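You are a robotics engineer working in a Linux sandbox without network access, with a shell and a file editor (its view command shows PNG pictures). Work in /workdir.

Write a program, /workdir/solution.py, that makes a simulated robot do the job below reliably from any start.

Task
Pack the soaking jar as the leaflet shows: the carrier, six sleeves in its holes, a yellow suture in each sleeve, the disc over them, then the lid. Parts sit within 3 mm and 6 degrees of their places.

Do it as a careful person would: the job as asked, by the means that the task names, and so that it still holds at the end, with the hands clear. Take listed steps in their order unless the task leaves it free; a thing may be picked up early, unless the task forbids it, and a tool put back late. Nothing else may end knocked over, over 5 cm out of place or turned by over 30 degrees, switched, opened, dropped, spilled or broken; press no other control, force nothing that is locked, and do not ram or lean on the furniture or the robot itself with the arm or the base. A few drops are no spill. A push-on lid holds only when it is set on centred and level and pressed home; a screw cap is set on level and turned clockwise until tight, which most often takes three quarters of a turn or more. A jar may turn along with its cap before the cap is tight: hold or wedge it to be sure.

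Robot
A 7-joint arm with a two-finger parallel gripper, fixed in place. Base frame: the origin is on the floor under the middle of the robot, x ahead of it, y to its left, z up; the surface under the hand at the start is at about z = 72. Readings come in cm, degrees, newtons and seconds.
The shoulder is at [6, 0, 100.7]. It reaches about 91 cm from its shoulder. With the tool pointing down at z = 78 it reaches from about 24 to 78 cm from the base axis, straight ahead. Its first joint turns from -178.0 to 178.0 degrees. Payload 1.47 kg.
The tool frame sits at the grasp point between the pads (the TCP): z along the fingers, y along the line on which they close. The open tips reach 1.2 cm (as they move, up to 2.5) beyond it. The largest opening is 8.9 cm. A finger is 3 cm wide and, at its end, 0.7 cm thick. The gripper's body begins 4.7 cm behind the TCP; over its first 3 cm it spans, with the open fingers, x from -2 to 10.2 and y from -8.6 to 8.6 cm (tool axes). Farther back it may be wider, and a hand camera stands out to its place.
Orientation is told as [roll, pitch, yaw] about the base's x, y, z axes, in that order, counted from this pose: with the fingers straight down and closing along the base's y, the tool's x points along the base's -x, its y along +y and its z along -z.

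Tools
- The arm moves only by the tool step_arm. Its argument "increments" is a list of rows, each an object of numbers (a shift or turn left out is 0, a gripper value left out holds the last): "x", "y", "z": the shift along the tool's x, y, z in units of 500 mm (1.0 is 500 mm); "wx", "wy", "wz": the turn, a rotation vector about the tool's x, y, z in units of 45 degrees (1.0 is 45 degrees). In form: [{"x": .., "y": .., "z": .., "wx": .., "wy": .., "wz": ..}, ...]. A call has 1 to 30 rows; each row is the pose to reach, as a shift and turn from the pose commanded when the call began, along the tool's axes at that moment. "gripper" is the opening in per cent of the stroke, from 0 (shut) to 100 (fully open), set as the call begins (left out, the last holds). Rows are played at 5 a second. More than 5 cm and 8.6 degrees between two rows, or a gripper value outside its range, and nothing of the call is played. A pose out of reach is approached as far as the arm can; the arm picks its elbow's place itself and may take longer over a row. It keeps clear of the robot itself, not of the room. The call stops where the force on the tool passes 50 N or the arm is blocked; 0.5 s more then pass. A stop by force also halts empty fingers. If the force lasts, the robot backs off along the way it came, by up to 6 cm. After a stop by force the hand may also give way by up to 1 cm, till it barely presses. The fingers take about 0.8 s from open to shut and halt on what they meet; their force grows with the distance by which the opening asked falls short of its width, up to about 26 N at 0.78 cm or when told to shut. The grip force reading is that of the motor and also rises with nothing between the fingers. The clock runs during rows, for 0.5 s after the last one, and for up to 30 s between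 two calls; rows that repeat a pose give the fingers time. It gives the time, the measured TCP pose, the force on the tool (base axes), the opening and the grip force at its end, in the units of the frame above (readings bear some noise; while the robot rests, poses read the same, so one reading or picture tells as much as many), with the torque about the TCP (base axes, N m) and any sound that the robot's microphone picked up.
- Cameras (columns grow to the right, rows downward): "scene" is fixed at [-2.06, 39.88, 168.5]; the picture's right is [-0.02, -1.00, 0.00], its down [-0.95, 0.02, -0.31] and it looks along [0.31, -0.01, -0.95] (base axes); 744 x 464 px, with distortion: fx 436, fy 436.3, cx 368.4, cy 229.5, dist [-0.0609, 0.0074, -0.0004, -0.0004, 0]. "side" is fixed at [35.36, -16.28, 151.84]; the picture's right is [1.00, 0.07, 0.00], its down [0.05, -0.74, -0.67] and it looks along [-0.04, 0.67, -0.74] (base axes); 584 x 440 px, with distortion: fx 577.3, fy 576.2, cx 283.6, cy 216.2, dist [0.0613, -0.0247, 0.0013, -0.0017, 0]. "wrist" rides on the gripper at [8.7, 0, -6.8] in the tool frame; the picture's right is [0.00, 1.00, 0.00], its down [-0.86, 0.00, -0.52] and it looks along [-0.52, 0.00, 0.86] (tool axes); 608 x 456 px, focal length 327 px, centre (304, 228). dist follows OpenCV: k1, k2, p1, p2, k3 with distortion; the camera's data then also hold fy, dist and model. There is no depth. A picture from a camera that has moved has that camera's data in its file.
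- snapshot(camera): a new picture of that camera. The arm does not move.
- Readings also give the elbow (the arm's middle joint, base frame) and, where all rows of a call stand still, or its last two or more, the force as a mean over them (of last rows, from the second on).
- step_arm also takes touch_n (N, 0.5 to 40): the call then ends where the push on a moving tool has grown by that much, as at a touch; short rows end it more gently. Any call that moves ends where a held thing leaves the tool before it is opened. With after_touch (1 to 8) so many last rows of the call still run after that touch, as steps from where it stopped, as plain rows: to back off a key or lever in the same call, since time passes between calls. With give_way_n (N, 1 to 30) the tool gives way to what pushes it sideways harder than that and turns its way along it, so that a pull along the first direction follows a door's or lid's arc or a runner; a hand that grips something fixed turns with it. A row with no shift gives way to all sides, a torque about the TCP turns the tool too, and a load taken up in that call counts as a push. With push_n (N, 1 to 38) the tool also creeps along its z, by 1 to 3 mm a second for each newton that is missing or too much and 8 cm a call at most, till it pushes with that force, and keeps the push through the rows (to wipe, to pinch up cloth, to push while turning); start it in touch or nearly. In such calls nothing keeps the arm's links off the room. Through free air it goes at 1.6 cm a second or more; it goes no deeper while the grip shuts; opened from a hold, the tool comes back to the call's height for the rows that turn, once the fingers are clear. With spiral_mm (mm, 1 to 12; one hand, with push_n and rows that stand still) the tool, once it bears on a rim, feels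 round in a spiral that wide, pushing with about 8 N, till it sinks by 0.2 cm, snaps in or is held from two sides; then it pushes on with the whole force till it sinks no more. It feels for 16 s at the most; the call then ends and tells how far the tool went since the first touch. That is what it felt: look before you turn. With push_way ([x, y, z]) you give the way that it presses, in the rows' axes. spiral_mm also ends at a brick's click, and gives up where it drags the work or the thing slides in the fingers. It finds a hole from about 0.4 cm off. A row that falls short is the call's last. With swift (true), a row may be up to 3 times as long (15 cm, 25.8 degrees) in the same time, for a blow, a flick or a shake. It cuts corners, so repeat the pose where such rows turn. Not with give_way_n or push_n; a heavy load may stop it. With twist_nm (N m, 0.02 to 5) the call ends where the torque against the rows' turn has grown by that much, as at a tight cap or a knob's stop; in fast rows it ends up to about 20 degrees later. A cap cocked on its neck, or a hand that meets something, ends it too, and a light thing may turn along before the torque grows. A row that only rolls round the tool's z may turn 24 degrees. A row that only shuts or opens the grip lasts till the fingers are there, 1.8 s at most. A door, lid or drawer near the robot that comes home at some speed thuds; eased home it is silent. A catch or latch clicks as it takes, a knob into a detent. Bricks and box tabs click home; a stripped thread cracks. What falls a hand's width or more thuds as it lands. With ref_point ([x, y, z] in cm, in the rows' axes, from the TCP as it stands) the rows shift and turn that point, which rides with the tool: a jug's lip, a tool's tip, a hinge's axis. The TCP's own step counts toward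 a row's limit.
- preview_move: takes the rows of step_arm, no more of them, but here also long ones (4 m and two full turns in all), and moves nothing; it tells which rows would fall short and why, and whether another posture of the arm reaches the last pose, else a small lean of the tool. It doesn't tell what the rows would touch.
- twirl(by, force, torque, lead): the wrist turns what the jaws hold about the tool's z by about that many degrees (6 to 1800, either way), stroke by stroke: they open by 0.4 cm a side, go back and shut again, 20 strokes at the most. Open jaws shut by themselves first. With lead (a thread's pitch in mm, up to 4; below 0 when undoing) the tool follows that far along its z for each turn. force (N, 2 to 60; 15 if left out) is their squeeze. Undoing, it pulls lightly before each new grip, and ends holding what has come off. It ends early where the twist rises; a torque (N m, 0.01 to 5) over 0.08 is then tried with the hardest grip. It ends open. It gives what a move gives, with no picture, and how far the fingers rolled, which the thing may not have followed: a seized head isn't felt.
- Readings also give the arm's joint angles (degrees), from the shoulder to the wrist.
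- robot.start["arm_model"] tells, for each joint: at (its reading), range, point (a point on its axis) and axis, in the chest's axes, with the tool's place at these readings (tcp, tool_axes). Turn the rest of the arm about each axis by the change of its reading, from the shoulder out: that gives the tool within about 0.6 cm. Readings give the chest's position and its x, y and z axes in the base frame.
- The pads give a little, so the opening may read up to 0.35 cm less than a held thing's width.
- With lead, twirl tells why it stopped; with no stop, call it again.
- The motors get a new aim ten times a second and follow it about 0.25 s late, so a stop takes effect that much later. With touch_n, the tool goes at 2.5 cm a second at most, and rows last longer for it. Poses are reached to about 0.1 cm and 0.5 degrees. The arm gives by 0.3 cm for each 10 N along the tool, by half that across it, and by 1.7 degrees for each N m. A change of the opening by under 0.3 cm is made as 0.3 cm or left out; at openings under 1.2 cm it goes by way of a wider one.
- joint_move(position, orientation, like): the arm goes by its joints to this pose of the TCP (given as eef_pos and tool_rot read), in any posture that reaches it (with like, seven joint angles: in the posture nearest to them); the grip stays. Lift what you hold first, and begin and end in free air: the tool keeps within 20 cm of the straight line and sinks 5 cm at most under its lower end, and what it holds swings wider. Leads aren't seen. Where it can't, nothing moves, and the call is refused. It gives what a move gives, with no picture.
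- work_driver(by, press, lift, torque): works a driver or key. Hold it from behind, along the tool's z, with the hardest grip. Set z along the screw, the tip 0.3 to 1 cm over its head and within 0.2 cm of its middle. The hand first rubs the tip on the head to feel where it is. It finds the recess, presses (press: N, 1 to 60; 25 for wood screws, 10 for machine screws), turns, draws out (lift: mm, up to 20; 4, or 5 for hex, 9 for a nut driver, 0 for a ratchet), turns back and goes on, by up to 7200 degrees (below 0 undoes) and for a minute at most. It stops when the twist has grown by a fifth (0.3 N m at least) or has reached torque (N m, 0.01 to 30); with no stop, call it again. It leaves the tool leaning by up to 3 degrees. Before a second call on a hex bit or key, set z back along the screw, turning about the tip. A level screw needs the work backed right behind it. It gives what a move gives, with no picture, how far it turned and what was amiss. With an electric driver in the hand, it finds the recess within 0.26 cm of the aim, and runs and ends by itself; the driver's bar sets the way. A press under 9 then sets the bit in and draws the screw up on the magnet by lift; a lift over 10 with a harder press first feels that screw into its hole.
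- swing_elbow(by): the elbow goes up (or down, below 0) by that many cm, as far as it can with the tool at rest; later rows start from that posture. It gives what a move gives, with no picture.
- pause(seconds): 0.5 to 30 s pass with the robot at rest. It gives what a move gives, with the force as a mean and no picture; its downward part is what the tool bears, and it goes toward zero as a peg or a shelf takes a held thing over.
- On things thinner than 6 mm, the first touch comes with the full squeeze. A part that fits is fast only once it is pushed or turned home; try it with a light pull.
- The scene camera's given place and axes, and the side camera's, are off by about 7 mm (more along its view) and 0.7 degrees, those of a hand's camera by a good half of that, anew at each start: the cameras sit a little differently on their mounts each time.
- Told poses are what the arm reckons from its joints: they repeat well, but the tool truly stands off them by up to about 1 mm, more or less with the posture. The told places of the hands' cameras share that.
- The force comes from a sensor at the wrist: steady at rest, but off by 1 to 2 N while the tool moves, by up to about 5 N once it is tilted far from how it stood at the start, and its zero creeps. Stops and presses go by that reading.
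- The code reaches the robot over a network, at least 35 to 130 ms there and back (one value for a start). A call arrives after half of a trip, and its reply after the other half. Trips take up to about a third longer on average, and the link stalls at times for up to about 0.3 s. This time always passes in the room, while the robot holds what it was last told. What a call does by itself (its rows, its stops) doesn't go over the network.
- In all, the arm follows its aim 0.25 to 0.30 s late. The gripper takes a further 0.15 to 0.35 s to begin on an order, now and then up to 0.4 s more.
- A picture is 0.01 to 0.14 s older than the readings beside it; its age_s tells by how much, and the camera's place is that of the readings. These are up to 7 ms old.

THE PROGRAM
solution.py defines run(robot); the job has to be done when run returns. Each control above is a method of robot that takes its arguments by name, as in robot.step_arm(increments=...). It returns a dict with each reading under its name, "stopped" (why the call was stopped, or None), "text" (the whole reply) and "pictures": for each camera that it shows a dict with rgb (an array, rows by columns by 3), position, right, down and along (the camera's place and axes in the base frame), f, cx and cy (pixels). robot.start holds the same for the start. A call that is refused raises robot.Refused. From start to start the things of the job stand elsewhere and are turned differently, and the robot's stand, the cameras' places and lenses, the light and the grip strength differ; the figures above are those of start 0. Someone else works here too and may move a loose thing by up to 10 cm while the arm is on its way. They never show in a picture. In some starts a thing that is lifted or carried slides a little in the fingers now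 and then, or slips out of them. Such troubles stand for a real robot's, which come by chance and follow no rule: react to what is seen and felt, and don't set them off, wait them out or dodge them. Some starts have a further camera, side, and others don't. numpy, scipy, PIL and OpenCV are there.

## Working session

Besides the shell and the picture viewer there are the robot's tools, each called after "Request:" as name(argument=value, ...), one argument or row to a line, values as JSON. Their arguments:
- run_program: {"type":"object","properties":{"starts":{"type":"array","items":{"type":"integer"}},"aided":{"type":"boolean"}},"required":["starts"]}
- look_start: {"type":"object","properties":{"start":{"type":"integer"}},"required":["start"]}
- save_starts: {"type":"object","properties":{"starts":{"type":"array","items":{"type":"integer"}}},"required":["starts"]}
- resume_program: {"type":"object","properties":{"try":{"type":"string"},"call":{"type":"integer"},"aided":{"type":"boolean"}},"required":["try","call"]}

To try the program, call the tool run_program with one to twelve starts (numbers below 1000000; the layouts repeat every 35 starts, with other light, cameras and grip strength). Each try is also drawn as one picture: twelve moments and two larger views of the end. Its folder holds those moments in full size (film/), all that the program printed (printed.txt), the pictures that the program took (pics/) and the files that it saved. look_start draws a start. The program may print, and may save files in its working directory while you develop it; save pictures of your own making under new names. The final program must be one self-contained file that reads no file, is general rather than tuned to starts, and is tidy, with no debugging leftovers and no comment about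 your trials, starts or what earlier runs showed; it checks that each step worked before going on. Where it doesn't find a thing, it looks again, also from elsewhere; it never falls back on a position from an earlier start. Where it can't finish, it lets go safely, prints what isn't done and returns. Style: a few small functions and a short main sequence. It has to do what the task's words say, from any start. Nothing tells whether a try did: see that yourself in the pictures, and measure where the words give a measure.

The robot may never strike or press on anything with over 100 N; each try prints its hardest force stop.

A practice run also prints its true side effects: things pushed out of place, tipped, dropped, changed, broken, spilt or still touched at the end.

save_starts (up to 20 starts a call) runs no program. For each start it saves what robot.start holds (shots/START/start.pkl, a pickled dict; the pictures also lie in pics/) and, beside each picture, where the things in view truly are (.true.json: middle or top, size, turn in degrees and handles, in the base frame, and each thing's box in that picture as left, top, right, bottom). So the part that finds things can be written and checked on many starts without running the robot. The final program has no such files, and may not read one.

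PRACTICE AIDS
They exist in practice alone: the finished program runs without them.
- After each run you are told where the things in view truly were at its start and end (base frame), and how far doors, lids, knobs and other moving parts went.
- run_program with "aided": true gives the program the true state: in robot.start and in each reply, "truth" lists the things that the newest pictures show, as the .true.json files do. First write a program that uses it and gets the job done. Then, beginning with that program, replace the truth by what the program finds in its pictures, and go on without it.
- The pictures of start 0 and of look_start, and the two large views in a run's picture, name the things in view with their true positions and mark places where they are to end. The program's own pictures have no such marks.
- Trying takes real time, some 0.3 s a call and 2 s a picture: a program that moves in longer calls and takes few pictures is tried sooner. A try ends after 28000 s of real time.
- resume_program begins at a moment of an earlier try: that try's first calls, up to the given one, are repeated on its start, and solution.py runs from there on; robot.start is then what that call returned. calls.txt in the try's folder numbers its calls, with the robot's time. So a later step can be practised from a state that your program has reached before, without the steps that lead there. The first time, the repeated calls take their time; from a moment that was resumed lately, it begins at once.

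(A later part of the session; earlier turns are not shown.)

View /workdir/dev/m.png

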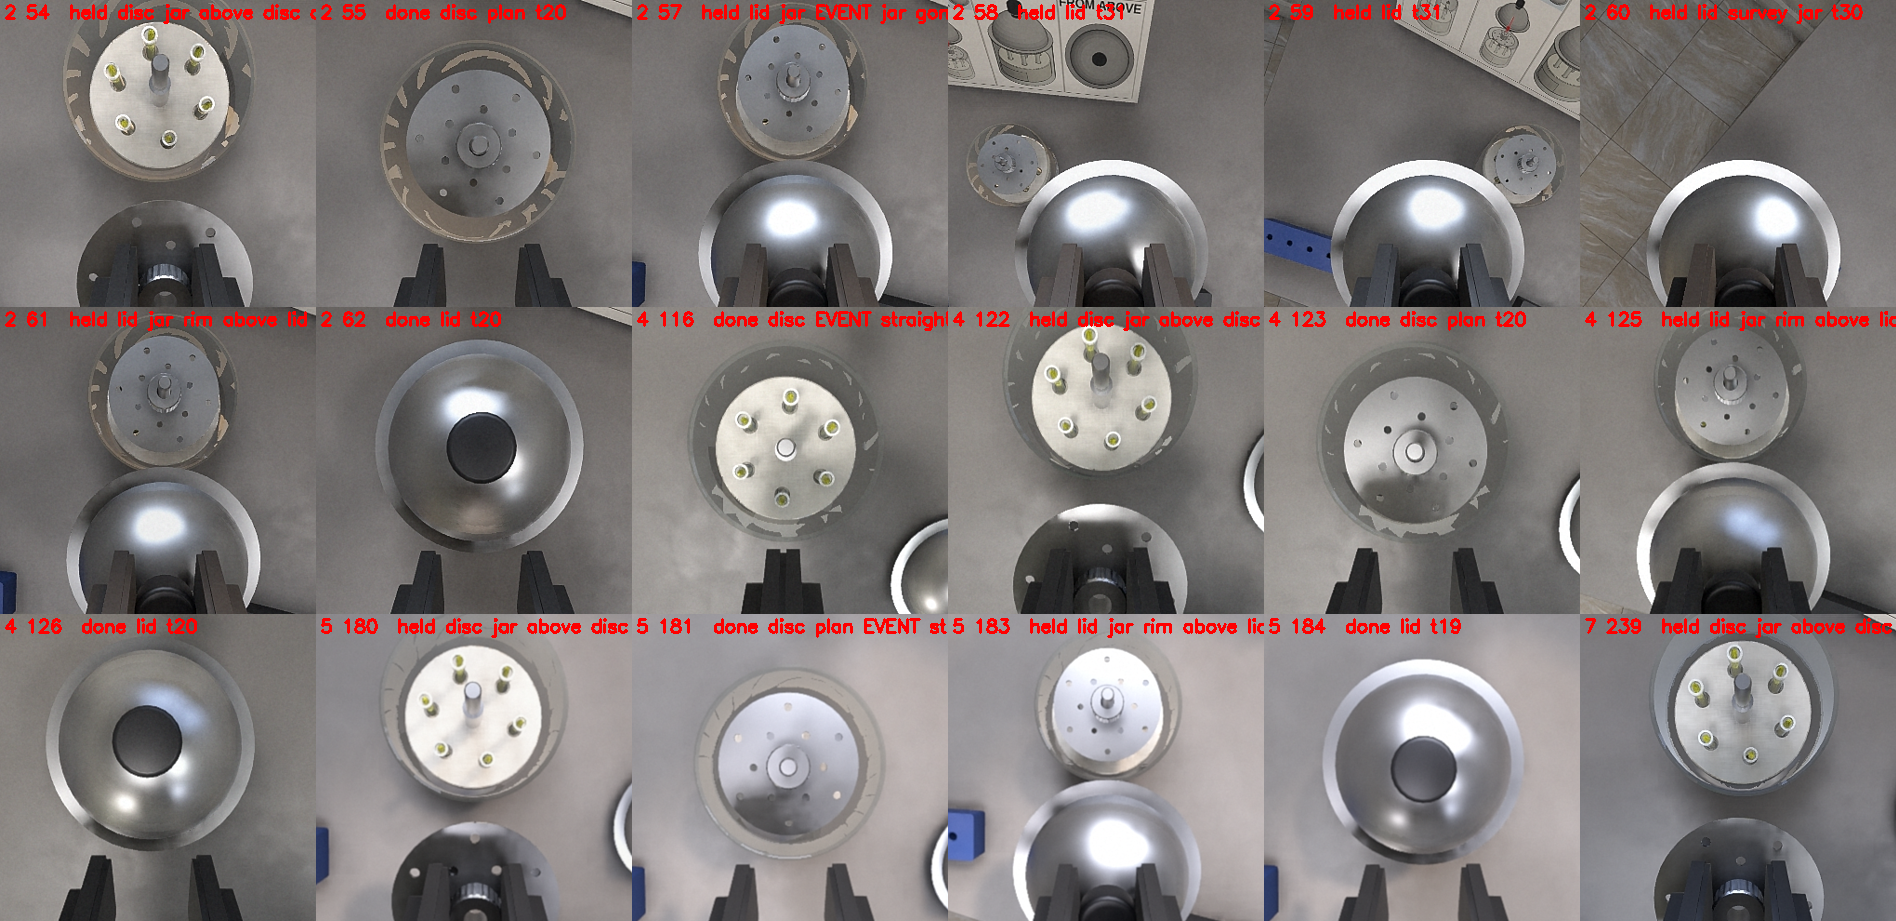

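```bash
cd /workdir; ls; ls dev; ls runs | tail -30; cat dev/core.py
```

```text
dev
pics
runs
shots
solution.py
start0
aided.py
aided2.py
base0.py
build.sh
cal0.py
cal1.py
core.py
core_v1.py
ev.py
harness.py
m.png
m2.png
meas.py
meas2.py
mont.py
mounts.pkl
obs.pkl
plan0.py
scene_a.png
seelog.py
sheet.py
side_a.png
summ.py
t1.py
t2.py
t3.py
t4.py
t5.py
t6.py
t7.py
t8.py
tomo.py
tops.py
vis0.py
vis1.py
wrist_a.png
x0.npy
x2.npy
x_elbow.py
003_start0
004_start0
005_start0
006_start0
007_start0
008_start15
008_start17
008_start20
008_start3
008_start8
008_start9
009_start0
010_start1
010_start2
010_start4
010_start5
011_start5
012_start5
013_start10
013_start2
013_start4
013_start5
013_start6
013_start7
"""Packs the soaking jar: carrier, six sleeves, six sutures, disc, lid.

Everything is found with the wrist camera, by matching the circular edges of the parts.
Lengths are in cm and angles in degrees. The place of a part is the middle of its foot.
The hand's attitude is a heading (where its camera side points) and a lean (toward that side).
"""
from collections import namedtuple
from contextlib import suppress
from copy import copy

import cv2
import numpy as np
from scipy.optimize import least_squares, minimize
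from scipy.spatial.transform import Rotation as Rot

TABLE = 72.0
UP = np.array([0, 0, 1.0])
SHOULDER = np.array([6, 0, 100.7])
STROKE = 8.88
DOWN = np.diag([-1, 1, -1])          # the tool's axes where its angles read zero
PINCH = np.array([-1.1, 0, 2.45])    # tool frame: the corner of the pads that takes a part
CAMERA = np.array([8.7, 0, -6.8])    # tool frame

# A circular edge, or six of them on an orbit. Sign: +1 darker inside, -1 brighter inside, 0 either.
Ring = namedtuple('Ring', 'radius height sign channel orbit phase', defaults=('grey', 0, 0))
# The rings that show a thing, the least clarity that counts as a match, and rings that may show as well.
Look = namedtuple('Look', 'rings least hints', defaults=((),))
Sighting = namedtuple('Sighting', 'clarity place yaw')
# far, near, held: its rings from afar, from straight above and in the hand; body: (radius, height) of
# its outline; grip, width: the height on it where it is taken, and its thickness there; and heights of
# its foot over the table: rest before packing, mouth where it enters its seat, free where it is let go.
Part = namedtuple('Part', 'name far near body rest held grip width mouth free', defaults=(None,) * 5)

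HOLES = Ring(0.38, 3.25, 1, orbit=2.9)
SLEEVE_FOOT = Ring(0.28, 0.1, -1)
SLEEVE_TOP = Ring(0.46, 5.8, -1), Ring(0.3, 5.8, 1)
SUTURE_RINGS = tuple(Ring(0.22, z, -1, 'yellow') for z in (4.2, 2.8, 5.6))
DISC_PLATE = Ring(3.8, 0.2, 0), Ring(0.19, 0.2, 0, orbit=3.1, phase=30), Ring(0.19, 0.2, 0, orbit=1.9)
RIM_LOOK = Look((Ring(5.28, 7.95, 0), Ring(5.0, 7.95, 0)), 0.3)
JAR_LOOK = Look((Ring(5.25, 0.05, 0), Ring(5.0, 0.6, 0)) + RIM_LOOK.rings, 0.35)
CARRIER_LOOK = Look((Ring(4.67, 3.4, -1), HOLES), 0.45)
LOADED_LOOK = Look(CARRIER_LOOK.rings[:1], 0.5, (Ring(0.34, 11, 0), HOLES, Ring(0.3, 6.3, 1, orbit=2.9), Ring(0.46, 6.3, -1, orbit=2.9)))
DISC_LOOK = Look((Ring(0.42, 1.6, 1), Ring(1.08, 1.55, 0)) + DISC_PLATE, 0.4)
COVERED_LOOK = Look(DISC_PLATE, 0.35, DISC_LOOK.rings[1:2])
LID_LOOK = Look((Ring(1.21, 6.8, 1), Ring(5.5, 1.0, 0), Ring(4.6, 1.85, 0)), 0.55)
STEM = tuple((0.4, z) for z in np.arange(7, 11.1, 0.5))
WALL = (5.3, 3.4), (5.3, 5.4), (5.3, 7.4), (5.0, 7.4)

CARRIER = Part('carrier', CARRIER_LOOK, CARRIER_LOOK, ((4.7, 0), (4.7, 3.4)) + STEM, 0,
               Look(CARRIER_LOOK.rings, 0.2), grip=8.6, width=0.8, mouth=8, free=0.6)
SLEEVE = Part('sleeve', Look(SLEEVE_TOP + (Ring(0.42, 2.2, 1, 'blue'),), 0.35), Look(SLEEVE_TOP, 0.6),
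              ((0.45, 4.2), (0.45, 5), (0.45, 5.8)), 0.6,
              grip=4.9, width=0.85, mouth=4, free=3.1)
SUTURE = Part('suture', Look(SUTURE_RINGS, 0.2), Look(SUTURE_RINGS, 0.6), ((0.4, 4.6), (0.4, 5.4), (0.4, 6.2)), 0.6,
              grip=4.9, width=0.45, mouth=6.9, free=4.5)
DISC = Part('disc', DISC_LOOK, DISC_LOOK, ((3.8, 0.2), (1.1, 1.6)), 0,
            Look(DISC_PLATE[:2], 0.2), grip=0.7, width=2.2, mouth=11.6, free=8)
LID = Part('lid', LID_LOOK, LID_LOOK, ((5.5, 1), (4, 3.5), (1.2, 5.5), (1.2, 7)), 0,
           Look(LID_LOOK.rings[1:], 0.2), grip=5.6, width=2.4, mouth=8, free=7.2)
JAR = Part('jar', JAR_LOOK, JAR_LOOK, ((5.3, 4), (5.3, 6), (5.3, 8), (5.0, 8)), 0)
# The jar once a part is in it, known by that part's rings.
JAR_WITH = {CARRIER: Part('jar', LOADED_LOOK, LOADED_LOOK, WALL + STEM, CARRIER.free),
            DISC: Part('jar', COVERED_LOOK, COVERED_LOOK, ((5.3, 0), (0.4, 3.6)), DISC.free),
            LID: Part('jar', LID_LOOK, LID_LOOK, LID.body, LID.free)}
PARTS = CARRIER, LID, DISC, JAR, SLEEVE, SUTURE
PINS = SLEEVE, SUTURE
SWEEPS = (-22, 0, 22), (11, -11), (-44, 44)
NUDGES = (0, 0), (0.22, 0), (-0.22, 0), (0, 0.22), (0, -0.22)


class Trouble(Exception):
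    """A step cannot be done."""


class Slipped(Exception):
    """The held part has left the fingers."""


# ---------------------------------------------------------------- geometry

def unit(angle):
    angle = np.radians(angle)
    return np.stack([np.cos(angle), np.sin(angle), 0 * angle], -1)


def apart(a, b):
    """Horizontal distance."""
    return np.linalg.norm((a - b)[..., :2], axis=-1)


def level(point, z):
    return np.array([point[0], point[1], z])


def bearing(point):
    return np.degrees(np.arctan2(point[1] - SHOULDER[1], point[0] - SHOULDER[0]))


def unwind(heading, point):
    """The same heading, within half a turn of the arm's direction at that point."""
    return bearing(point) + (heading - bearing(point) + 180) % 360 - 180


def attitude(heading, lean):
    """The tool's axes as columns."""
    cos, sin = np.cos(np.radians(lean)), np.sin(np.radians(lean))
    x, z = cos * unit(heading) + sin * UP, sin * unit(heading) - cos * UP
    return np.c_[x, np.cross(z, x), z]


def outline(part, place):
    return np.vstack([place + height * UP + radius * unit(np.arange(0, 360, 45 if radius < 1 else 6))
                      for radius, height in part.body])


def spare_reach(pinch, axes):
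    x, y, z = (SHOULDER - pinch) @ axes + PINCH
    return 64.9 - np.hypot(np.hypot(x, y) - 7.6, z + 24.7)


def clearance(pinch, axes, opening, obstacles):
    """The least distance from the fingers, palm, camera and wrist to the obstacle points."""
    x, y, z = ((obstacles - pinch) @ axes + PINCH).T
    thickness = 0.7 + 0.45 * np.clip(2.5 - z, 0, 9)
    boxes = np.array([[abs(x) - 1.5, (abs(y) - opening / 2 - thickness) * 0.9, z - 2.5],
                      [abs(x) - 2.7, abs(y) - 6, z + 4.7],
                      [abs(x - 6) - 4.5, abs(y) - 1.7, z + 4.7],
                      [abs(x) - 6, abs(y) - 5, z + 7.5]])
    return (np.linalg.norm(np.maximum(boxes, 0), axis=1) + np.minimum(boxes.max(1), 0)).min()


def viewpoint(target, axes, height, angle):
    """Where the pinch goes, at that height, to see the target at that angle from the tool's z."""
    ray = axes @ [-np.sin(np.radians(angle)), 0, np.cos(np.radians(angle))]
    point = target - axes @ (CAMERA - PINCH)
    return point + ray * (height - point[2]) / ray[2]


# ---------------------------------------------------------------- vision

class View:
    """A picture of the wrist camera in which rings can be matched."""

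    def __init__(self, picture, mount):
        self.told = np.array(picture['position']), np.c_[picture['right'], picture['down'], picture['along']]
        self.focal, self.middle = picture['f'], np.array([picture['cx'], picture['cy']])
        self.remount(mount)
        rgb = cv2.GaussianBlur(picture['rgb'].astype(np.float32), (0, 0), 0.7)
        red, green, blue = cv2.split(rgb * np.float32(110 / np.median(rgb[:len(rgb) // 2], axis=(0, 1))))
        self.channels = dict(grey=(red + green + blue) / 3, blue=np.maximum(blue - (red + green) / 2 - 15, 0),
                             yellow=np.maximum(np.minimum(red, green) - 1.25 * blue - 3, 0))

    def remount(self, mount):
        """Corrects the camera's told pose by a shift and a turn along its own axes."""
        origin, axes = self.told
        self.origin = origin + axes @ mount[:3]
        self.axes = axes @ Rot.from_rotvec(mount[3:], degrees=True).as_matrix()

    def turned(self, turn, pivot):
        """The same picture, had the camera and all it shows been turned about the pivot."""
        view = copy(self)
        view.origin, view.axes = pivot + turn @ (self.origin - pivot), turn @ self.axes
        return view

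    def project(self, points):
        local = (points - self.origin) @ self.axes
        return local[..., :2] / local[..., 2:] * self.focal + self.middle

    def hide(self, points):
        """Leaves out of all matches what lies behind these points' hull."""
        for channel in self.channels.values():
            cv2.fillConvexPoly(channel, cv2.convexHull(self.project(points).astype(np.int32)), np.nan)

    def sample(self, channel, places, offsets):
        """The picture's value at each place plus each offset."""
        a = np.float32((places - self.origin) @ self.axes).T[:, :, None]
        b = np.float32(offsets @ self.axes).T[:, None]
        scale = np.float32(self.focal) / (a[2] + b[2])
        u, v = ((a[i] + b[i]) * scale + np.float32(self.middle[i]) for i in (0, 1))
        return cv2.remap(self.channels[channel], u, v, cv2.INTER_LINEAR, borderValue=np.nan)

    def steps(self, ring, places, yaw, gap, count, skew=0):
        """Brightness steps across a ring (along it, with a skew of 90), in twelve arcs of count probes."""
        turn = (np.arange(12 * count) + 0.5) * 30 / count
        angle = turn * 6 if ring.orbit else turn
        edge = ring.orbit * unit(yaw + ring.phase + turn // 60 * 60) + ring.radius * unit(angle) + ring.height * UP
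        outer, inner = (self.sample(ring.channel, places, edge + side * unit(angle + skew)) for side in (gap, -gap))
        return (outer - inner).reshape(-1, 12, count)

    def strength(self, ring, *probes):
        """Peaks sharply where the ring lies on an edge."""
        arcs = self.steps(ring, *probes).mean(2)
        return np.nan_to_num(np.arcsinh((arcs * ring.sign if ring.sign else abs(arcs)) / 2)).mean(1)

    def clarity(self, ring, *probes):
        """Near 1 where the whole ring shows, however faintly; near 0 on anything else."""
        across, along = self.steps(ring, *probes), self.steps(ring, *probes, 90)
        energy = (across ** 2 + along ** 2).mean(2) + 2
        across, along = across.mean(2), along.mean(2)
        return np.nan_to_num((across * (abs(across) * ring.sign if ring.sign else across) - along ** 2) / energy).mean(1)

    def shows(self, ring, place, yaw=0):
        """The clarity of one ring at one place."""
        return self.clarity(ring, place[None], yaw, 0.8 * self.pixel(place), 8)[0]

    def patch(self, channel, point, *radii):
        """The picture's values on circles round a point."""
        return self.sample(channel, point[None], np.vstack([radius * unit(np.arange(0, 360, 30)) for radius in radii]))[0]

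    def pixel(self, place):
        """The width of a pixel at a place."""
        return np.linalg.norm(place - self.origin) / self.focal

    def refine(self, look, place, blur=0.15, free_height=False):
        """The best match near a place."""
        rings, ray = look.rings + look.hints, (place - self.origin) / (place - self.origin)[2]
        shifted = lambda pose: place + [pose[0], pose[1], 0] + (3 * pose[3] * ray if free_height else 0)
        cost = lambda pose, gap: -sum(self.strength(ring, shifted(pose)[None], 20 * pose[2], gap, 8)[0] for ring in rings)
        pose = min((np.array([0, 0, yaw / 20, 0]) for yaw in range(0, 60, 3)), key=lambda pose: cost(pose, 0.15))
        for gap in (blur, 0.8 * self.pixel(place)):
            simplex = pose + gap * np.eye(5, 4, -1)
            pose = minimize(cost, pose, gap, 'Nelder-Mead', options=dict(initial_simplex=simplex, xatol=0.005, fatol=0.01)).x
        shown = [self.shows(ring, shifted(pose), 20 * pose[2]) for ring in look.rings]
        return Sighting((np.mean(shown) + min(shown)) / 2, shifted(pose), 20 * pose[2])

    def search(self, look, near, span, most=1, free_height=False):
        """The best matches within span of a place and at its height, the clearest first."""
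        pitch = min(0.2, span / 10)
        steps, blur = np.arange(-span, span + 0.01, pitch), 0.8 * max(pitch, self.pixel(near))
        places = near + np.stack(np.broadcast_arrays(steps[:, None], steps, 0), -1).reshape(-1, 3)
        rough = np.zeros(len(places))
        for ring in (ring for ring in look.rings + look.hints if not ring.orbit):
            batches = np.array_split(places, 1 + len(places) // 1000)
            rough += np.concatenate([self.clarity(ring, batch, 0, blur, 3) for batch in batches])
            best = np.argsort(-rough)[:max(1000, len(places) // 8)]
            places, rough = places[best], rough[best]
        found = []
        while len(places) and len(found) < most:
            found.append(self.refine(look, places[0], blur, free_height))
            places = places[apart(places, places[0]) > 1.5]
        return sorted(found, key=lambda sighting: -sighting.clarity)


def foot_offset(view, pin, foot, heading):
    """How far ahead of its supposed place the foot of a held pin shows; 0 if it does not show."""
    ahead = np.arange(-1.4, 1.4, 0.03)
    places = foot + ahead[:, None] * unit(heading)
    if pin is SLEEVE:
        match = np.max([view.clarity(SLEEVE_FOOT, places + aside * unit(heading + 90), 0, 0.05, 4) for aside in (-0.1, 0, 0.1)], 0)
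        return ahead[match.argmax()] if match.max() > 0.55 else 0
    yellow = np.nan_to_num(view.sample('yellow', places, np.outer(np.linspace(-0.15, 0.15, 5), unit(heading + 90)))).max(1)
    beyond = (yellow < 0.3 * yellow[:15].max()) & (ahead > -1)
    return ahead[beyond.argmax()] + 0.2 if yellow[:15].max() > 8 and beyond.any() else 0


def hole_place(carrier, hole):
    return carrier.place + HOLES.orbit * unit(carrier.yaw + 60 * hole)


def fit_mount(mount, shots):
    """The camera's error on its mount, from (view, sighting) pairs of the carrier at rest."""
    last = shots[-1][1]
    marks = []
    for view, seen in shots:
        for hole in range(6):
            place = hole_place(seen, hole + round((last.yaw - seen.yaw) / 60))
            found = view.refine(Look((HOLES._replace(orbit=0),), 0), place)
            if found.clarity > 0.7:
                marks.append((view, hole, view.project(found.place + HOLES.height * UP)))

    def misses(guess):
        for view, _ in shots:
            view.remount(guess[:6])
        carrier = Sighting(1, level(guess[6:], TABLE + HOLES.height), guess[8])
        return np.r_[np.ravel([view.project(hole_place(carrier, hole)) - pixel for view, hole, pixel in marks]), guess[:6] / 2]

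    fit = least_squares(misses, np.r_[mount, last.place[:2], last.yaw], loss='soft_l1', f_scale=0.5)
    return fit.x[:6], np.median(abs(fit.fun)) if len(marks) > 20 else np.inf


# ---------------------------------------------------------------- the arm
< truncated lines 352-453 >
... self.at]))
        if 0.3 < np.linalg.norm(shift[:2]) < 1.2:
            trace('EVENT slid', part.name, shift @ attitude(self.heading, 0))
            self.tip = self.tip + shift @ axes
            if part in PINS:
                self.upright -= np.degrees(ahead / part.grip)


# ---------------------------------------------------------------- the job

class Bench:
    """What is known of the things on the table, and the steps of the job."""

    def __init__(self, robot):
        self.hand = Hand(robot)
        scene = robot.start['pictures']['scene']
        origin, along = np.array(scene['position']), np.array(scene['along'])
        self.middle = bearing(origin + along * (TABLE - origin[2]) / along[2])
        self.known = {part: [] for part in PARTS}    # sightings of what stands on the table
        self.vessel, self.jar = JAR, None            # how the jar looks now, and where it was last seen
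        self.vacant = {}                             # the holes that still lack a sleeve, a suture
        self.homes = {}                              # where each kind of part was last taken from

    def obstacles(self, but):
        """Points on all things, but the one at that place."""
        return np.vstack([outline(part, seen.place) for part, sightings in self.known.items()
                          for seen in sightings if apart(seen.place, but) > 1.5] + [level(SHOULDER, TABLE)])

    def safe_height(self):
        return TABLE + (9.5 if self.hand.held is CARRIER else 12.8)

    # ------------------------------------------------------------ looking

    def sweep(self, turns):
        """Pictures of the table from high up."""
        self.hand.rise(TABLE + 20)
        for turn in turns:
            self.hand.move(level(SHOULDER + 56 * unit(self.middle + turn), TABLE + 28), self.middle + turn, 31)
            yield self.hand.look()

    def note(self, part, sightings):
        """Keeps those sightings that are clear and do not lie inside another thing."""
        for seen in sorted(sightings, key=lambda seen: -seen.clarity):
            room = lambda other: part.body[0][0] + other.body[0][0] + (1.2 if other is part else -0.5)
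            free = all(apart(seen.place, known.place) > room(other) for other in self.known for known in self.known[other])
            if seen.clarity > part.far.least and free and len(self.known[part]) < (8 if part in PINS else 1):
                self.known[part].append(seen)

    def survey(self, parts, turns):
        """Notes where these parts seem to stand."""
        views = list(self.sweep(turns))
        for part in parts:
            self.known[part] = []
            self.note(part, [seen for view in views
                             for seen in view.search(part.far, level(view.origin, TABLE + part.rest), 32, 9 if part in PINS else 3)])
            trace('survey', part.name, np.array([seen.clarity for seen in self.known[part]]))

    def locate(self, parts):
        """Surveys the table, further round while a part is missing."""
        for turns in SWEEPS:
            self.survey(parts, turns)
            parts = [part for part in parts if not self.known[part]]
            if not parts:
                return
        raise Trouble('cannot find the ' + parts[0].name)

    def candidates(self, part):
        """Places where such a part may stand: those known, then those of new surveys. One passed over is forgotten."""
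        for turns in ((),) + SWEEPS:
            if turns:
                self.survey([part], turns)
            while self.known[part]:
                yield self.known[part][0].place
                del self.known[part][0]

    def view(self, target, heading, lean=20, angle=20):
        """A close picture of a place, from just above all that stands on the table."""
        hand, top = self.hand, self.safe_height()
        if abs(hand.twist) > 35:
            hand.straighten()
        hand.rise(top)
        for turn in np.linspace(unwind(heading, target) - bearing(target), 0, 15):
            axes = attitude(bearing(target) + turn, lean)
            hang = axes @ (hand.tip - PINCH)
            pinch = viewpoint(target, axes, top - hang[2], angle)
            if spare_reach(pinch, axes) > 3:
                break
        hand.move(pinch + hang, bearing(target) + turn, lean)
        return hand.look()

    def calibrate(self):
        """Measures how the camera sits on the hand, from pictures of the carrier from all sides."""
        for _ in range(3):
            self.locate([CARRIER])
            seen, shots = self.known[CARRIER][0], []
            for turn, lean, angle in ((-135, 6, 25), (-70, 18, 36), (0, 6, 12), (0, 36, 36), (70, 18, 12), (135, 6, 36)):
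                view = self.view(seen.place + 3 * UP, bearing(seen.place) + turn, lean, angle)
                seen = view.search(CARRIER.near, seen.place, 12, 3)[0]
                if seen.clarity < CARRIER.near.least:
                    break
                shots.append((view, seen))
            else:
                mount, miss = fit_mount(self.hand.mount, shots)
                trace('mount', mount, miss)
                if miss < 0.6:
                    self.hand.mount = mount
                    return
        raise Trouble('cannot calibrate the camera')

    def find_jar(self, *pose):
        """Looks at the jar from close by, searching for it if it has been moved."""
        for place in self.candidates(self.vessel):
            view = self.view(level(place, TABLE + 4), *pose)
            seen = view.search(self.vessel.near, place, 1.5)[0]
            trace('jar', seen, seen.place - place, np.array([view.shows(r, seen.place, seen.yaw) for r in self.vessel.near.rings + self.vessel.near.hints]))
            if seen.clarity > self.vessel.near.least:
                self.known[self.vessel], self.jar = [seen], level(seen.place, TABLE)
                return view
            trace('EVENT jar gone')
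        raise Trouble('cannot find the jar')

    def see_holes(self, view):
        holes = [hole_place(self.known[self.vessel][0], hole) for hole in range(6)]
        light = np.array([view.patch('grey', hole + 3.1 * UP, 0.08, 0.16, 0.22).mean()
                          / np.median(view.patch('grey', hole + 3.4 * UP, 0.9)) for hole in holes])
        yellow = np.array([np.percentile(view.patch('yellow', hole + 6.3 * UP, 0.08, 0.16, 0.22), 75) for hole in holes])
        trace('holes', light, yellow)
        self.vacant = {SLEEVE: [hole for hole, value in zip(holes, light) if value < 0.42],
                       SUTURE: [hole for hole, value in zip(holes, yellow) if value < 6]}

    # ------------------------------------------------------------ handling

    def aim(self, pinch, lean, opening, obstacles, top):
        """The heading with most room to work at a place, and a mark for it."""
        obstacles = np.vstack([obstacles[apart(obstacles, pinch) < 16], level(pinch, 0)])

        def mark(turn):
            axes = attitude(bearing(pinch) + turn, lean)
            reach = min(spare_reach(pose, axes) for pose in (pinch, level(pinch, top)))
            return min(0.5, reach - 0.5, 0.2 + reach / 10, clearance(pinch, axes, opening, obstacles)) - abs(turn) / 1500

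        best, turn = max((mark(turn), turn) for turn in range(-140, 141, 5))
        return best, bearing(pinch) + turn

    def aim_put(self, part, goal, lean):
        return self.aim(goal + part.grip * UP, lean, part.width + 0.6, self.obstacles(goal), self.safe_height() + part.grip)

    def plan(self, part, place):
        """The heading to take a part with, and the lean for its whole carry."""
        plans, obstacles, goal = [], self.obstacles(place), self.goal(part)
        for lean in range(15, 43, 3):
            mark, heading = self.aim(place + part.grip * UP, lean, part.width + 1.2, obstacles, self.safe_height() + part.grip)
            plans.append((min(mark, self.aim_put(part, goal, lean)[0]) - abs(lean - 21) / 120, heading, lean))
        trace('plan', np.array(max(plans)))
        return max(plans)[1:]

    def goal(self, part):
        """Where the foot of the next such part is to be let go."""
        if part not in PINS:
            return level(self.jar, TABLE + part.free)
        if not self.vacant[part]:
            raise Trouble('no hole seems free for the ' + part.name)
        return level(max(self.vacant[part], key=lambda hole: hole @ unit(self.middle)), TABLE + part.free)

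    def grip(self, part, place):
        """Grips the part that stands at a place; tells whether it has it."""
        hand, pinch, (heading, lean) = self.hand, place + part.grip * UP, self.plan(part, place)
        hand.open(part.width + 1.2)
        hand.move(level(pinch, hand.at[2]), heading, lean)
        stopped = hand.move(pinch + 2 * UP, heading, lean, touch_n=6) or hand.settle(pinch, heading, lean, touch_n=6)
        trace('EVENT missed' if stopped else 'at', part.name, stopped, hand.at - pinch)
        self.homes[part] = place
        return not stopped and hand.grasp(part, place)

    def take(self, part):
        """Finds a part, looks at it closely and grips it."""
        for place in self.candidates(part):
            view = self.view(place + part.grip * UP / 2, self.plan(part, place)[0])
            seen = view.search(part.near, place, 1.2)[0]
            trace('take', part.name, seen, seen.place - place)
            if seen.clarity > part.near.least:
                if part in PINS:
                    self.note(part, view.search(part.far, place, 4, 3))
                if self.grip(part, seen.place):
                    del self.known[part][0]
                    return
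            trace('EVENT not there', part.name, seen)
        raise Trouble('cannot find or grip the ' + part.name)

    def lower(self, goal, mouth, heading, overshoot):
        """Lowers the held part's foot to the goal, feeling round if it meets an edge. Tells whether it got there."""
        hand, lean = self.hand, self.hand.upright
        hand.move(level(goal, hand.at[2]), heading, lean)
        for ahead, aside in NUDGES:
            spot = goal + ahead * unit(heading) + aside * unit(heading + 90)
            stopped = hand.settle(level(spot, mouth + 0.9), heading, lean, touch_n=4)
            trace('above', hand.held.name, stopped, hand.at - goal, goal)
            if not stopped:
                stopped = hand.move(spot - overshoot * UP, heading, lean, step=0.3, touch_n=3)
            trace('down', hand.held.name, bool(stopped), hand.at - goal, hand.opening)
            if hand.at[2] < goal[2] + 0.45:
                return True
            trace('EVENT blocked', hand.held.name, hand.at - goal)
            hand.rise(max(hand.at[2] + 0.5, mouth + 0.9))
        return False

    def put(self, part):
        """Brings the held part to its seat and lets go."""
        hand, lean = self.hand, self.hand.upright
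        for _ in range(3):
            heading = self.aim_put(part, self.goal(part), lean)[1]
            view = self.find_jar(heading, *((20, 20) if part in PINS else (lean, 11)))
            if part in PINS:
                self.see_holes(view)
            goal = self.goal(part)
            if part is LID:
                rim = view.search(RIM_LOOK, self.jar, 0.4)[0]
                trace('rim', rim, rim.place - self.jar)
                goal = level(rim.place, goal[2]) if rim.clarity > RIM_LOOK.least else goal
            heading = self.aim_put(part, goal, lean)[1]
            if self.lower(goal, TABLE + part.mouth, heading, 0 if part in PINS else 1):
                if part is LID:
                    hand.move(goal - UP, heading, lean, step=0.3, touch_n=8)
                hand.open(max(1.25, part.width + 0.6))
                return
        raise Trouble('the %s does not go in' % part.name)

    def is_packed(self, part):
        """Looks whether the part is in its seat; for sleeves and sutures, whether all six are."""
        if part in PINS:
            self.see_holes(self.find_jar(self.hand.heading))
            trace('done', part.name, len(self.vacant[part]))
            return not self.vacant[part]
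        view, vessel = self.view(self.jar + 4 * UP, self.hand.heading), JAR_WITH[part]
        seen = view.search(vessel.near, self.goal(part), 1.5)[0]
        rim = view.search(RIM_LOOK, self.jar, 0.4)[0]
        trace('done', part.name, seen, seen.place - self.goal(part), np.array([view.shows(r, seen.place, seen.yaw) for r in vessel.near.rings + vessel.near.hints]), rim)
        if seen.clarity < vessel.near.least or apart(seen.place, self.jar) > 0.7:
            return False
        del self.known[self.vessel]
        self.vessel, self.known[vessel] = vessel, [seen]
        if part is CARRIER:
            self.see_holes(view)
        return True

    def centre_carrier(self):
        """The carrier has some play in the jar: shifts it to the middle."""
        hand = self.hand
        for _ in range(3):
            rim = self.find_jar(hand.heading).search(RIM_LOOK, self.jar, 0.4)[0]
            place = level(self.jar, TABLE + CARRIER.free)
            trace('centre', rim, place - rim.place)
            if apart(rim.place, place) < 0.15 or rim.clarity < RIM_LOOK.least:
                return
            trace('EVENT centre', place - rim.place)
            if self.grip(CARRIER, place):
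                hand.settle(level(rim.place, place[2] + 0.3), hand.heading, hand.lean, touch_n=6)
                hand.move(level(rim.place, place[2] - 0.1), hand.heading, hand.lean, step=0.2, touch_n=3)
                hand.open(CARRIER.width + 1.2)

    def pack(self, part):
        for _ in range(14 if part in PINS else 5):
            try:
                if part is DISC:
                    self.centre_carrier()
                self.take(part)
                self.put(part)
            except Slipped:
                print('The %s slipped out of the fingers.' % part.name)
            if self.is_packed(part):
                return
        raise Trouble('the %s will not stay in its place' % part.name)

    def stand_clear(self):
        """Sets down what is still held where it was taken from, and lifts the hand."""
        hand = self.hand
        try:
            if hand.held:
                home = self.homes[hand.held]
                hand.rise(self.safe_height())
                self.lower(home + 0.3 * UP, home[2] + 2.2, hand.heading, 0.3)
                hand.open(hand.held.width + 1.2)
        except Slipped:
            pass
        hand.rise(TABLE + 22)


def run(robot):
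    bench = Bench(robot)
    steps = [CARRIER, SLEEVE, SUTURE, DISC, LID]
    try:
        bench.calibrate()
        bench.locate(PARTS)
        bench.jar = bench.known[JAR][0].place
        while steps:
            bench.pack(steps[0])
            steps.pop(0)
    except (Trouble, robot.Refused) as trouble:
        print('Stopped: %s. Not done: %s.' % (trouble, ', '.join(part.name for part in steps)))
    bench.stand_clear()
```

```bash
cd /workdir; cat dev/harness.py; cat dev/build.sh; cat dev/x_elbow.py; cat dev/ev.py; cat dev/seelog.py
```

```text
# ---- DEV HARNESS (logs only)
import pickle as _pk, sys as _sys, time as _time, traceback as _tb
np.set_printoptions(precision=2, suppress=True, linewidth=200)
_LOG, _ST = [], {}
_N = dict(carrier='suture carrier', jar='glass soaking jar', disc='hold-down disc', lid='domed lid', sleeve='needle sleeve', suture='suture hank')
def _f(a):
    if isinstance(a, Sighting): return '<%.2f %s %.1f>' % (a.clarity, a.place, a.yaw)
    if isinstance(a, (float, np.floating)): return '%.2f' % a
    return str(a)[:150]
def trace(*a):
    line = '%6.1f #%d c%d ' % (_ST.get('t', 0), len(_LOG) - 1, _ST.get('n', 0)) + ' '.join(map(_f, a))
    if _LOG: _LOG[-1]['notes'].append(a); _LOG[-1]['tag'] += ' ' + ' '.join(x for x in a[:2] if isinstance(x, str))
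    _ST['out'].write(line + '\n')
    if str(a[0]).startswith('EVENT'): print(line)
class _Robot:
    def __init__(s, r): s.r = r; s.start = r.start; s.Refused = r.Refused
    def __getattr__(s, n):
        def call(**k):
            rep = getattr(s.r, n)(**k); _ST['n'] = _ST.get('n', 0) + 1; _ST['t'] = rep.get('time', _ST.get('t', 0)); _ST['rep'] = rep
            if 'joint angles' in rep: _ST['j'].write('c%d %s %s %s %s %s\n' % (_ST['n'], n, rep['joint angles'], rep['elbow'], rep['eef_pos'], rep['ft_force']))
            if n == 'snapshot':
                h = _ST['hand']
                _LOG.append(dict(tag='', notes=[], pic=dict(rep['pictures'][k['camera']]), truth=rep.get('truth'), p=h.tcp, R=h.axes, w=h.opening, h=h.heading, t=h.lean, tip=h.tip, mount=h.mount, time=_ST['t']))
            elif rep.get('stopped') and 'as much as was asked' not in rep['stopped']: trace('EVENT stop', rep['stopped'][:70], rep['eef_pos'], rep['ft_force'])
            if n != 'snapshot' and 'sound' in rep['text']: trace('EVENT', [l for l in rep['text'].split('\n') if 'sound' in l])
            return rep
        return call
_init, _run = Hand.__init__, run
def _hi(s, r): _ST['hand'] = s; _init(s, r)
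Hand.__init__ = _hi
def run(robot):
    _LOG.clear(); _ST.clear(); _ST['out'] = open('out.txt', 'w', buffering=1); _ST['j'] = open('joints.txt', 'w', buffering=1); t0 = _time.time()
    try: _run(_Robot(robot))
    except Exception: print(_tb.format_exc()[-900:])
    finally:
        for l in _LOG: l['notes'] = [tuple(tuple(x) if isinstance(x, tuple) else x for x in a) for a in l['notes']]
        _pk.dump(_LOG, open('log.pkl', 'wb')); print('real %.0f s, %d pictures' % (_time.time() - t0, len(_LOG)))
cd /workdir && cat dev/core.py dev/harness.py $1 > solution.py && python3 -c "import solution"

P=[[42.3, 42.6, 100.0, 49.7, 30.9], [23.8, 53.2, 100.0, 71.6, 31.1], [2.5, 56.0, 100.0, 93.3, 31.2], [22.0, 47.7, 84.8, -65.0, 6.1], [23.0, 46.2, 84.8, 0.4, 18.1], [20.4, 39.8, 84.8, 70.2, 6.2], [21.6, 43.6, 84.8, 70.2, 35.6], [29.3, 40.5, 84.8, 140.4, 18.5], [20.2, 44.9, 84.8, 205.1, 6.0], [42.4, 42.7, 100.0, 49.5, 31.1], [23.7, 53.1, 100.0, 71.5, 31.2], [2.6, 55.9, 100.0, 93.5, 30.9], [20.5, 40.3, 84.9, 70.3, 20.2], [28.2, 48.1, 90.1, 65.4, 21.1], [30.0, 52.2, 84.7, 65.4, 19.9], [9.5, 51.8, 84.9, 25.6, 20.0], [30.0, 52.1, 89.7, 65.8, 19.9], [30.0, 52.1, 84.8, 66.0, 20.2], [6.8, 53.5, 84.8, 23.5, 20.0], [4.1, 55.2, 84.8, 21.2, 19.8], [27.8, 53.8, 89.8, 38.6, 20.3], [27.9, 53.9, 84.8, 38.4, 19.8], [1.7, 55.1, 84.8, 61.4, 20.2], [35.8, 52.6, 89.6, 122.8, 20.1], [35.8, 52.5, 84.8, 122.9, 20.1], [7.0, 52.8, 84.7, 89.1, 19.9], [26.7, 59.3, 89.7, -17.4, 20.0], [26.9, 60.0, 84.9, -22.4, 19.9], [2.3, 55.7, 84.8, 93.7, 20.1], [38.5, 56.6, 89.8, 169.8, 19.8], [38.6, 57.4, 84.8, 178.5, 20.3], [11.7, 50.1, 84.7, 83.6, 20.2], [36.3, 52.8, 89.8, 127.6, 19.9], [28.3, 61.9, 84.8, -45.6, 20.3], [26.8, 30.3, 84.8, 50.0, 20.2], [30.2, 52.2, 89.7, 66.2, 20.1]]
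def _run(robot):
    h=Hand(robot)
    def p(r,tag=''): print(tag,r['time'], r['joint angles'], r['elbow'], r.get('stopped'))
    for x,y,z,hd,t in P:
        h.move(np.array([x,y,max(z,90)]),hd,t); p(_ST['rep'],'%.0f %.0f'%(bearing(h.at),hd-bearing(h.at)))
        J=_ST['rep']['joint angles']
        if abs(J[2])>30:
            r=_ST['rep']
            try:
                r=robot.joint_move(position=r['eef_pos'],orientation=r['tool_rot'],like=[J[0]+J[2],J[1],0]+J[3:]); p(r,'   reset'); h.read(r)
            except robot.Refused as e: print('refused',e)
import sys,pickle,glob,re; sys.path.insert(0,'dev')
from core import *
np.set_printoptions(precision=2,suppress=True,linewidth=200)
N=dict(carrier='suture carrier',jar='glass soaking jar',disc='hold-down disc',lid='domed lid',sleeve='needle sleeve',suture='suture hank')
HALF=dict(carrier=5.5,jar=4,disc=.8,lid=3.5,sleeve=2.9,suture=3.1)
M=pickle.load(open('dev/mounts.pkl','rb'))
class FakeRobot:
    def __init__(s,l): s.l=l
    def snapshot(s,camera): return dict(pictures=dict(wrist=s.l['pic']))
def view(l):
    h=Hand.__new__(Hand); h.robot=FakeRobot(l); h.mount=l['mount']; h.opening=l['w']; h.tcp=l['p']; h.axes=l['R']; h.tip=PINCH; h.held=None; return h.look()
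def logs(pat,tag=''):
    for d in sorted(glob.glob('runs/'+pat)):
        if d=='runs/008_start15' or not glob.glob(d+'/log.pkl'): continue
        L=pickle.load(open(d+'/log.pkl','rb'))
        for i,l in enumerate(L):
            l['id']='%s#%d'%(d[5:].replace('start',''),i); l['all']=L; l['i']=i
            if d in M: l['mount']=M[d]
            if re.search(tag,l['tag']): yield l
def tr(l,n): return [t for t in l['truth'] or [] if t['name']==N[n]]
def foot(t,n): return np.array(t['centre'])-HALF[n]*UP
import sys,pickle,cv2,re,glob; sys.path.insert(0,'dev')
from mont import mont
def load(run):
    return [(d.split('/')[-1],l) for d in sorted(glob.glob(f'runs/{run}')) for l in pickle.load(open(d+'/log.pkl','rb'))]
if __name__=='__main__':
    L=load(sys.argv[1]); sel=[(i,d,l) for i,(d,l) in enumerate(L) if re.search(sys.argv[2],l['tag'])]
    sel=sel[eval('slice(%s)'%sys.argv[3])] if len(sys.argv)>3 else sel
    crop=eval(sys.argv[4]) if len(sys.argv)>4 else None; sc=float(sys.argv[5]) if len(sys.argv)>5 else 1; cols=int(sys.argv[6]) if len(sys.argv)>6 else 3
    ims=[]
    for i,d,l in sel:
        im=l['pic']['rgb'][:,:,::-1]
        if crop: im=im[crop[1]:crop[3],crop[0]:crop[2]]
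        im=cv2.resize(im,None,fx=sc,fy=sc,interpolation=cv2.INTER_CUBIC); cv2.putText(im,'%s %d %s t%d'%(d.split('start')[1],i,l['tag'],l['t']),(4,18),0,.6,(0,0,255),2); ims.append(im)
    mont(ims,'dev/m.png',cols)
```

```bash
cd /workdir; sed -n 240,362p dev/core.py
```

```text
            places = places[apart(places, places[0]) > 1.5]
        return sorted(found, key=lambda sighting: -sighting.clarity)


def foot_offset(view, pin, foot, heading):
    """How far ahead of its supposed place the foot of a held pin shows; 0 if it does not show."""
    ahead = np.arange(-1.4, 1.4, 0.03)
    places = foot + ahead[:, None] * unit(heading)
    if pin is SLEEVE:
        match = np.max([view.clarity(SLEEVE_FOOT, places + aside * unit(heading + 90), 0, 0.05, 4) for aside in (-0.1, 0, 0.1)], 0)
        return ahead[match.argmax()] if match.max() > 0.55 else 0
    yellow = np.nan_to_num(view.sample('yellow', places, np.outer(np.linspace(-0.15, 0.15, 5), unit(heading + 90)))).max(1)
    beyond = (yellow < 0.3 * yellow[:15].max()) & (ahead > -1)
    return ahead[beyond.argmax()] + 0.2 if yellow[:15].max() > 8 and beyond.any() else 0


def hole_place(carrier, hole):
    return carrier.place + HOLES.orbit * unit(carrier.yaw + 60 * hole)


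def fit_mount(mount, shots):
    """The camera's error on its mount, from (view, sighting) pairs of the carrier at rest."""
    last = shots[-1][1]
    marks = []
    for view, seen in shots:
        for hole in range(6):
            place = hole_place(seen, hole + round((last.yaw - seen.yaw) / 60))
            found = view.refine(Look((HOLES._replace(orbit=0),), 0), place)
            if found.clarity > 0.7:
                marks.append((view, hole, view.project(found.place + HOLES.height * UP)))

    def misses(guess):
        for view, _ in shots:
            view.remount(guess[:6])
        carrier = Sighting(1, level(guess[6:], TABLE + HOLES.height), guess[8])
        return np.r_[np.ravel([view.project(hole_place(carrier, hole)) - pixel for view, hole, pixel in marks]), guess[:6] / 2]

    fit = least_squares(misses, np.r_[mount, last.place[:2], last.yaw], loss='soft_l1', f_scale=0.5)
    return fit.x[:6], np.median(abs(fit.fun)) if len(marks) > 20 else np.inf


# ---------------------------------------------------------------- the arm

class Hand:
    """Moves the tip: the pinch, or the foot of the part that is held."""

    def __init__(self, robot):
        self.robot, self.mount = robot, np.zeros(6)
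        self.held, self.tip = None, PINCH
        self.upright = 0    # the lean at which the held part stands upright
        self.read(robot.start)

    def read(self, reply):
        self.tcp, self.opening = np.array(reply['eef_pos'], float), reply['grip_width']
        self.axes = Rot.from_euler('xyz', reply['tool_rot'], degrees=True).as_matrix() @ DOWN
        self.heading = unwind(np.degrees(np.arctan2(self.axes[1, 0], self.axes[0, 0])), self.tcp)
        self.lean = np.degrees(np.arcsin(self.axes[2, 0]))
        self.twist, stopped = reply['joint angles'][2], reply.get('stopped')
        if self.held and (self.opening < 0.2 or 'left the tool' in (stopped or '')):
            trace('EVENT slip', self.held.name, self.at)
            self.held, self.tip = None, PINCH
            raise Slipped
        return stopped

    @property
    def at(self):
        return self.tcp + self.axes @ self.tip

    def row(self, point, heading, lean):
        axes = attitude(heading, lean)
        shift = (point - axes @ self.tip - self.tcp) @ self.axes / 50
        turn = Rot.from_matrix(self.axes.T @ axes).as_rotvec(degrees=True) / 45
        return dict(zip(('x', 'y', 'z', 'wx', 'wy', 'wz'), map(float, np.r_[shift, turn])))

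    def move(self, point, heading, lean, step=3.5, **options):
        """Goes there in a straight line; returns why it was stopped, if it was."""
        start, end = np.r_[self.at, self.heading, self.lean], np.r_[point, unwind(heading, point), lean]
        count = 1 + int(max(np.linalg.norm(point - self.at) / step, np.linalg.norm((end - start)[3:]) / 7))
        if count > 24:
            half = (start + end) / 2
            return self.move(half[:3], *half[3:], step, **options) or self.move(point, heading, lean, step, **options)
        rows = [self.row(pose[:3], *pose[3:]) for pose in np.linspace(start, end, count + 1)[1:]]
        return self.read(self.robot.step_arm(increments=rows + rows[-1:] * 2, **options))

    def settle(self, point, heading, lean, **options):
        """Like move, but corrects what is left."""
        for _ in range(3):
            stopped = self.move(point, heading, lean, **options)
            if stopped or apart(self.at, point) < 0.05:
                return stopped

    def rise(self, height):
        if height > self.at[2] + 0.3:
            self.move(level(self.at, height), self.heading, self.lean, step=2)

    def straighten(self):
        """Brings the elbow back over the line from shoulder to hand, from which it drifts."""
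        heading = bearing(self.at)
        self.rise(TABLE + 20)
        self.move(level(SHOULDER + 55 * unit(heading), TABLE + 24), heading, 20)
        angles = Rot.from_matrix(attitude(heading, 20) @ DOWN).as_euler('xyz', degrees=True)
        with suppress(self.robot.Refused):
            self.read(self.robot.joint_move(position=self.tcp.tolist(), orientation=angles.tolist(), like=[heading, 5, 0, 115, 0, 35, 0]))
        trace('EVENT straighten', self.twist)

    def open(self, opening):
        self.held, self.tip = None, PINCH
        self.read(self.robot.step_arm(increments=[dict(x=0.0)], gripper=100 * opening / STROKE))

    def grasp(self, part, foot):
        """Shuts the fingers; tells whether the part is between them."""
        self.open(0)
        trace('gripped', part.name, self.opening)
        if abs(self.opening - part.width) > 0.35:
            self.open(part.width + 1.2)
            return False
        self.held, self.tip = part, (foot - self.tcp) @ self.axes * [1, 0, 1]
        self.upright = self.lean
        return True

    def look(self):
        view = View(self.robot.snapshot(camera='wrist')['pictures']['wrist'], self.mount)
        end = 2.6 - 1.3 * (self.opening / STROKE) ** 2
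```

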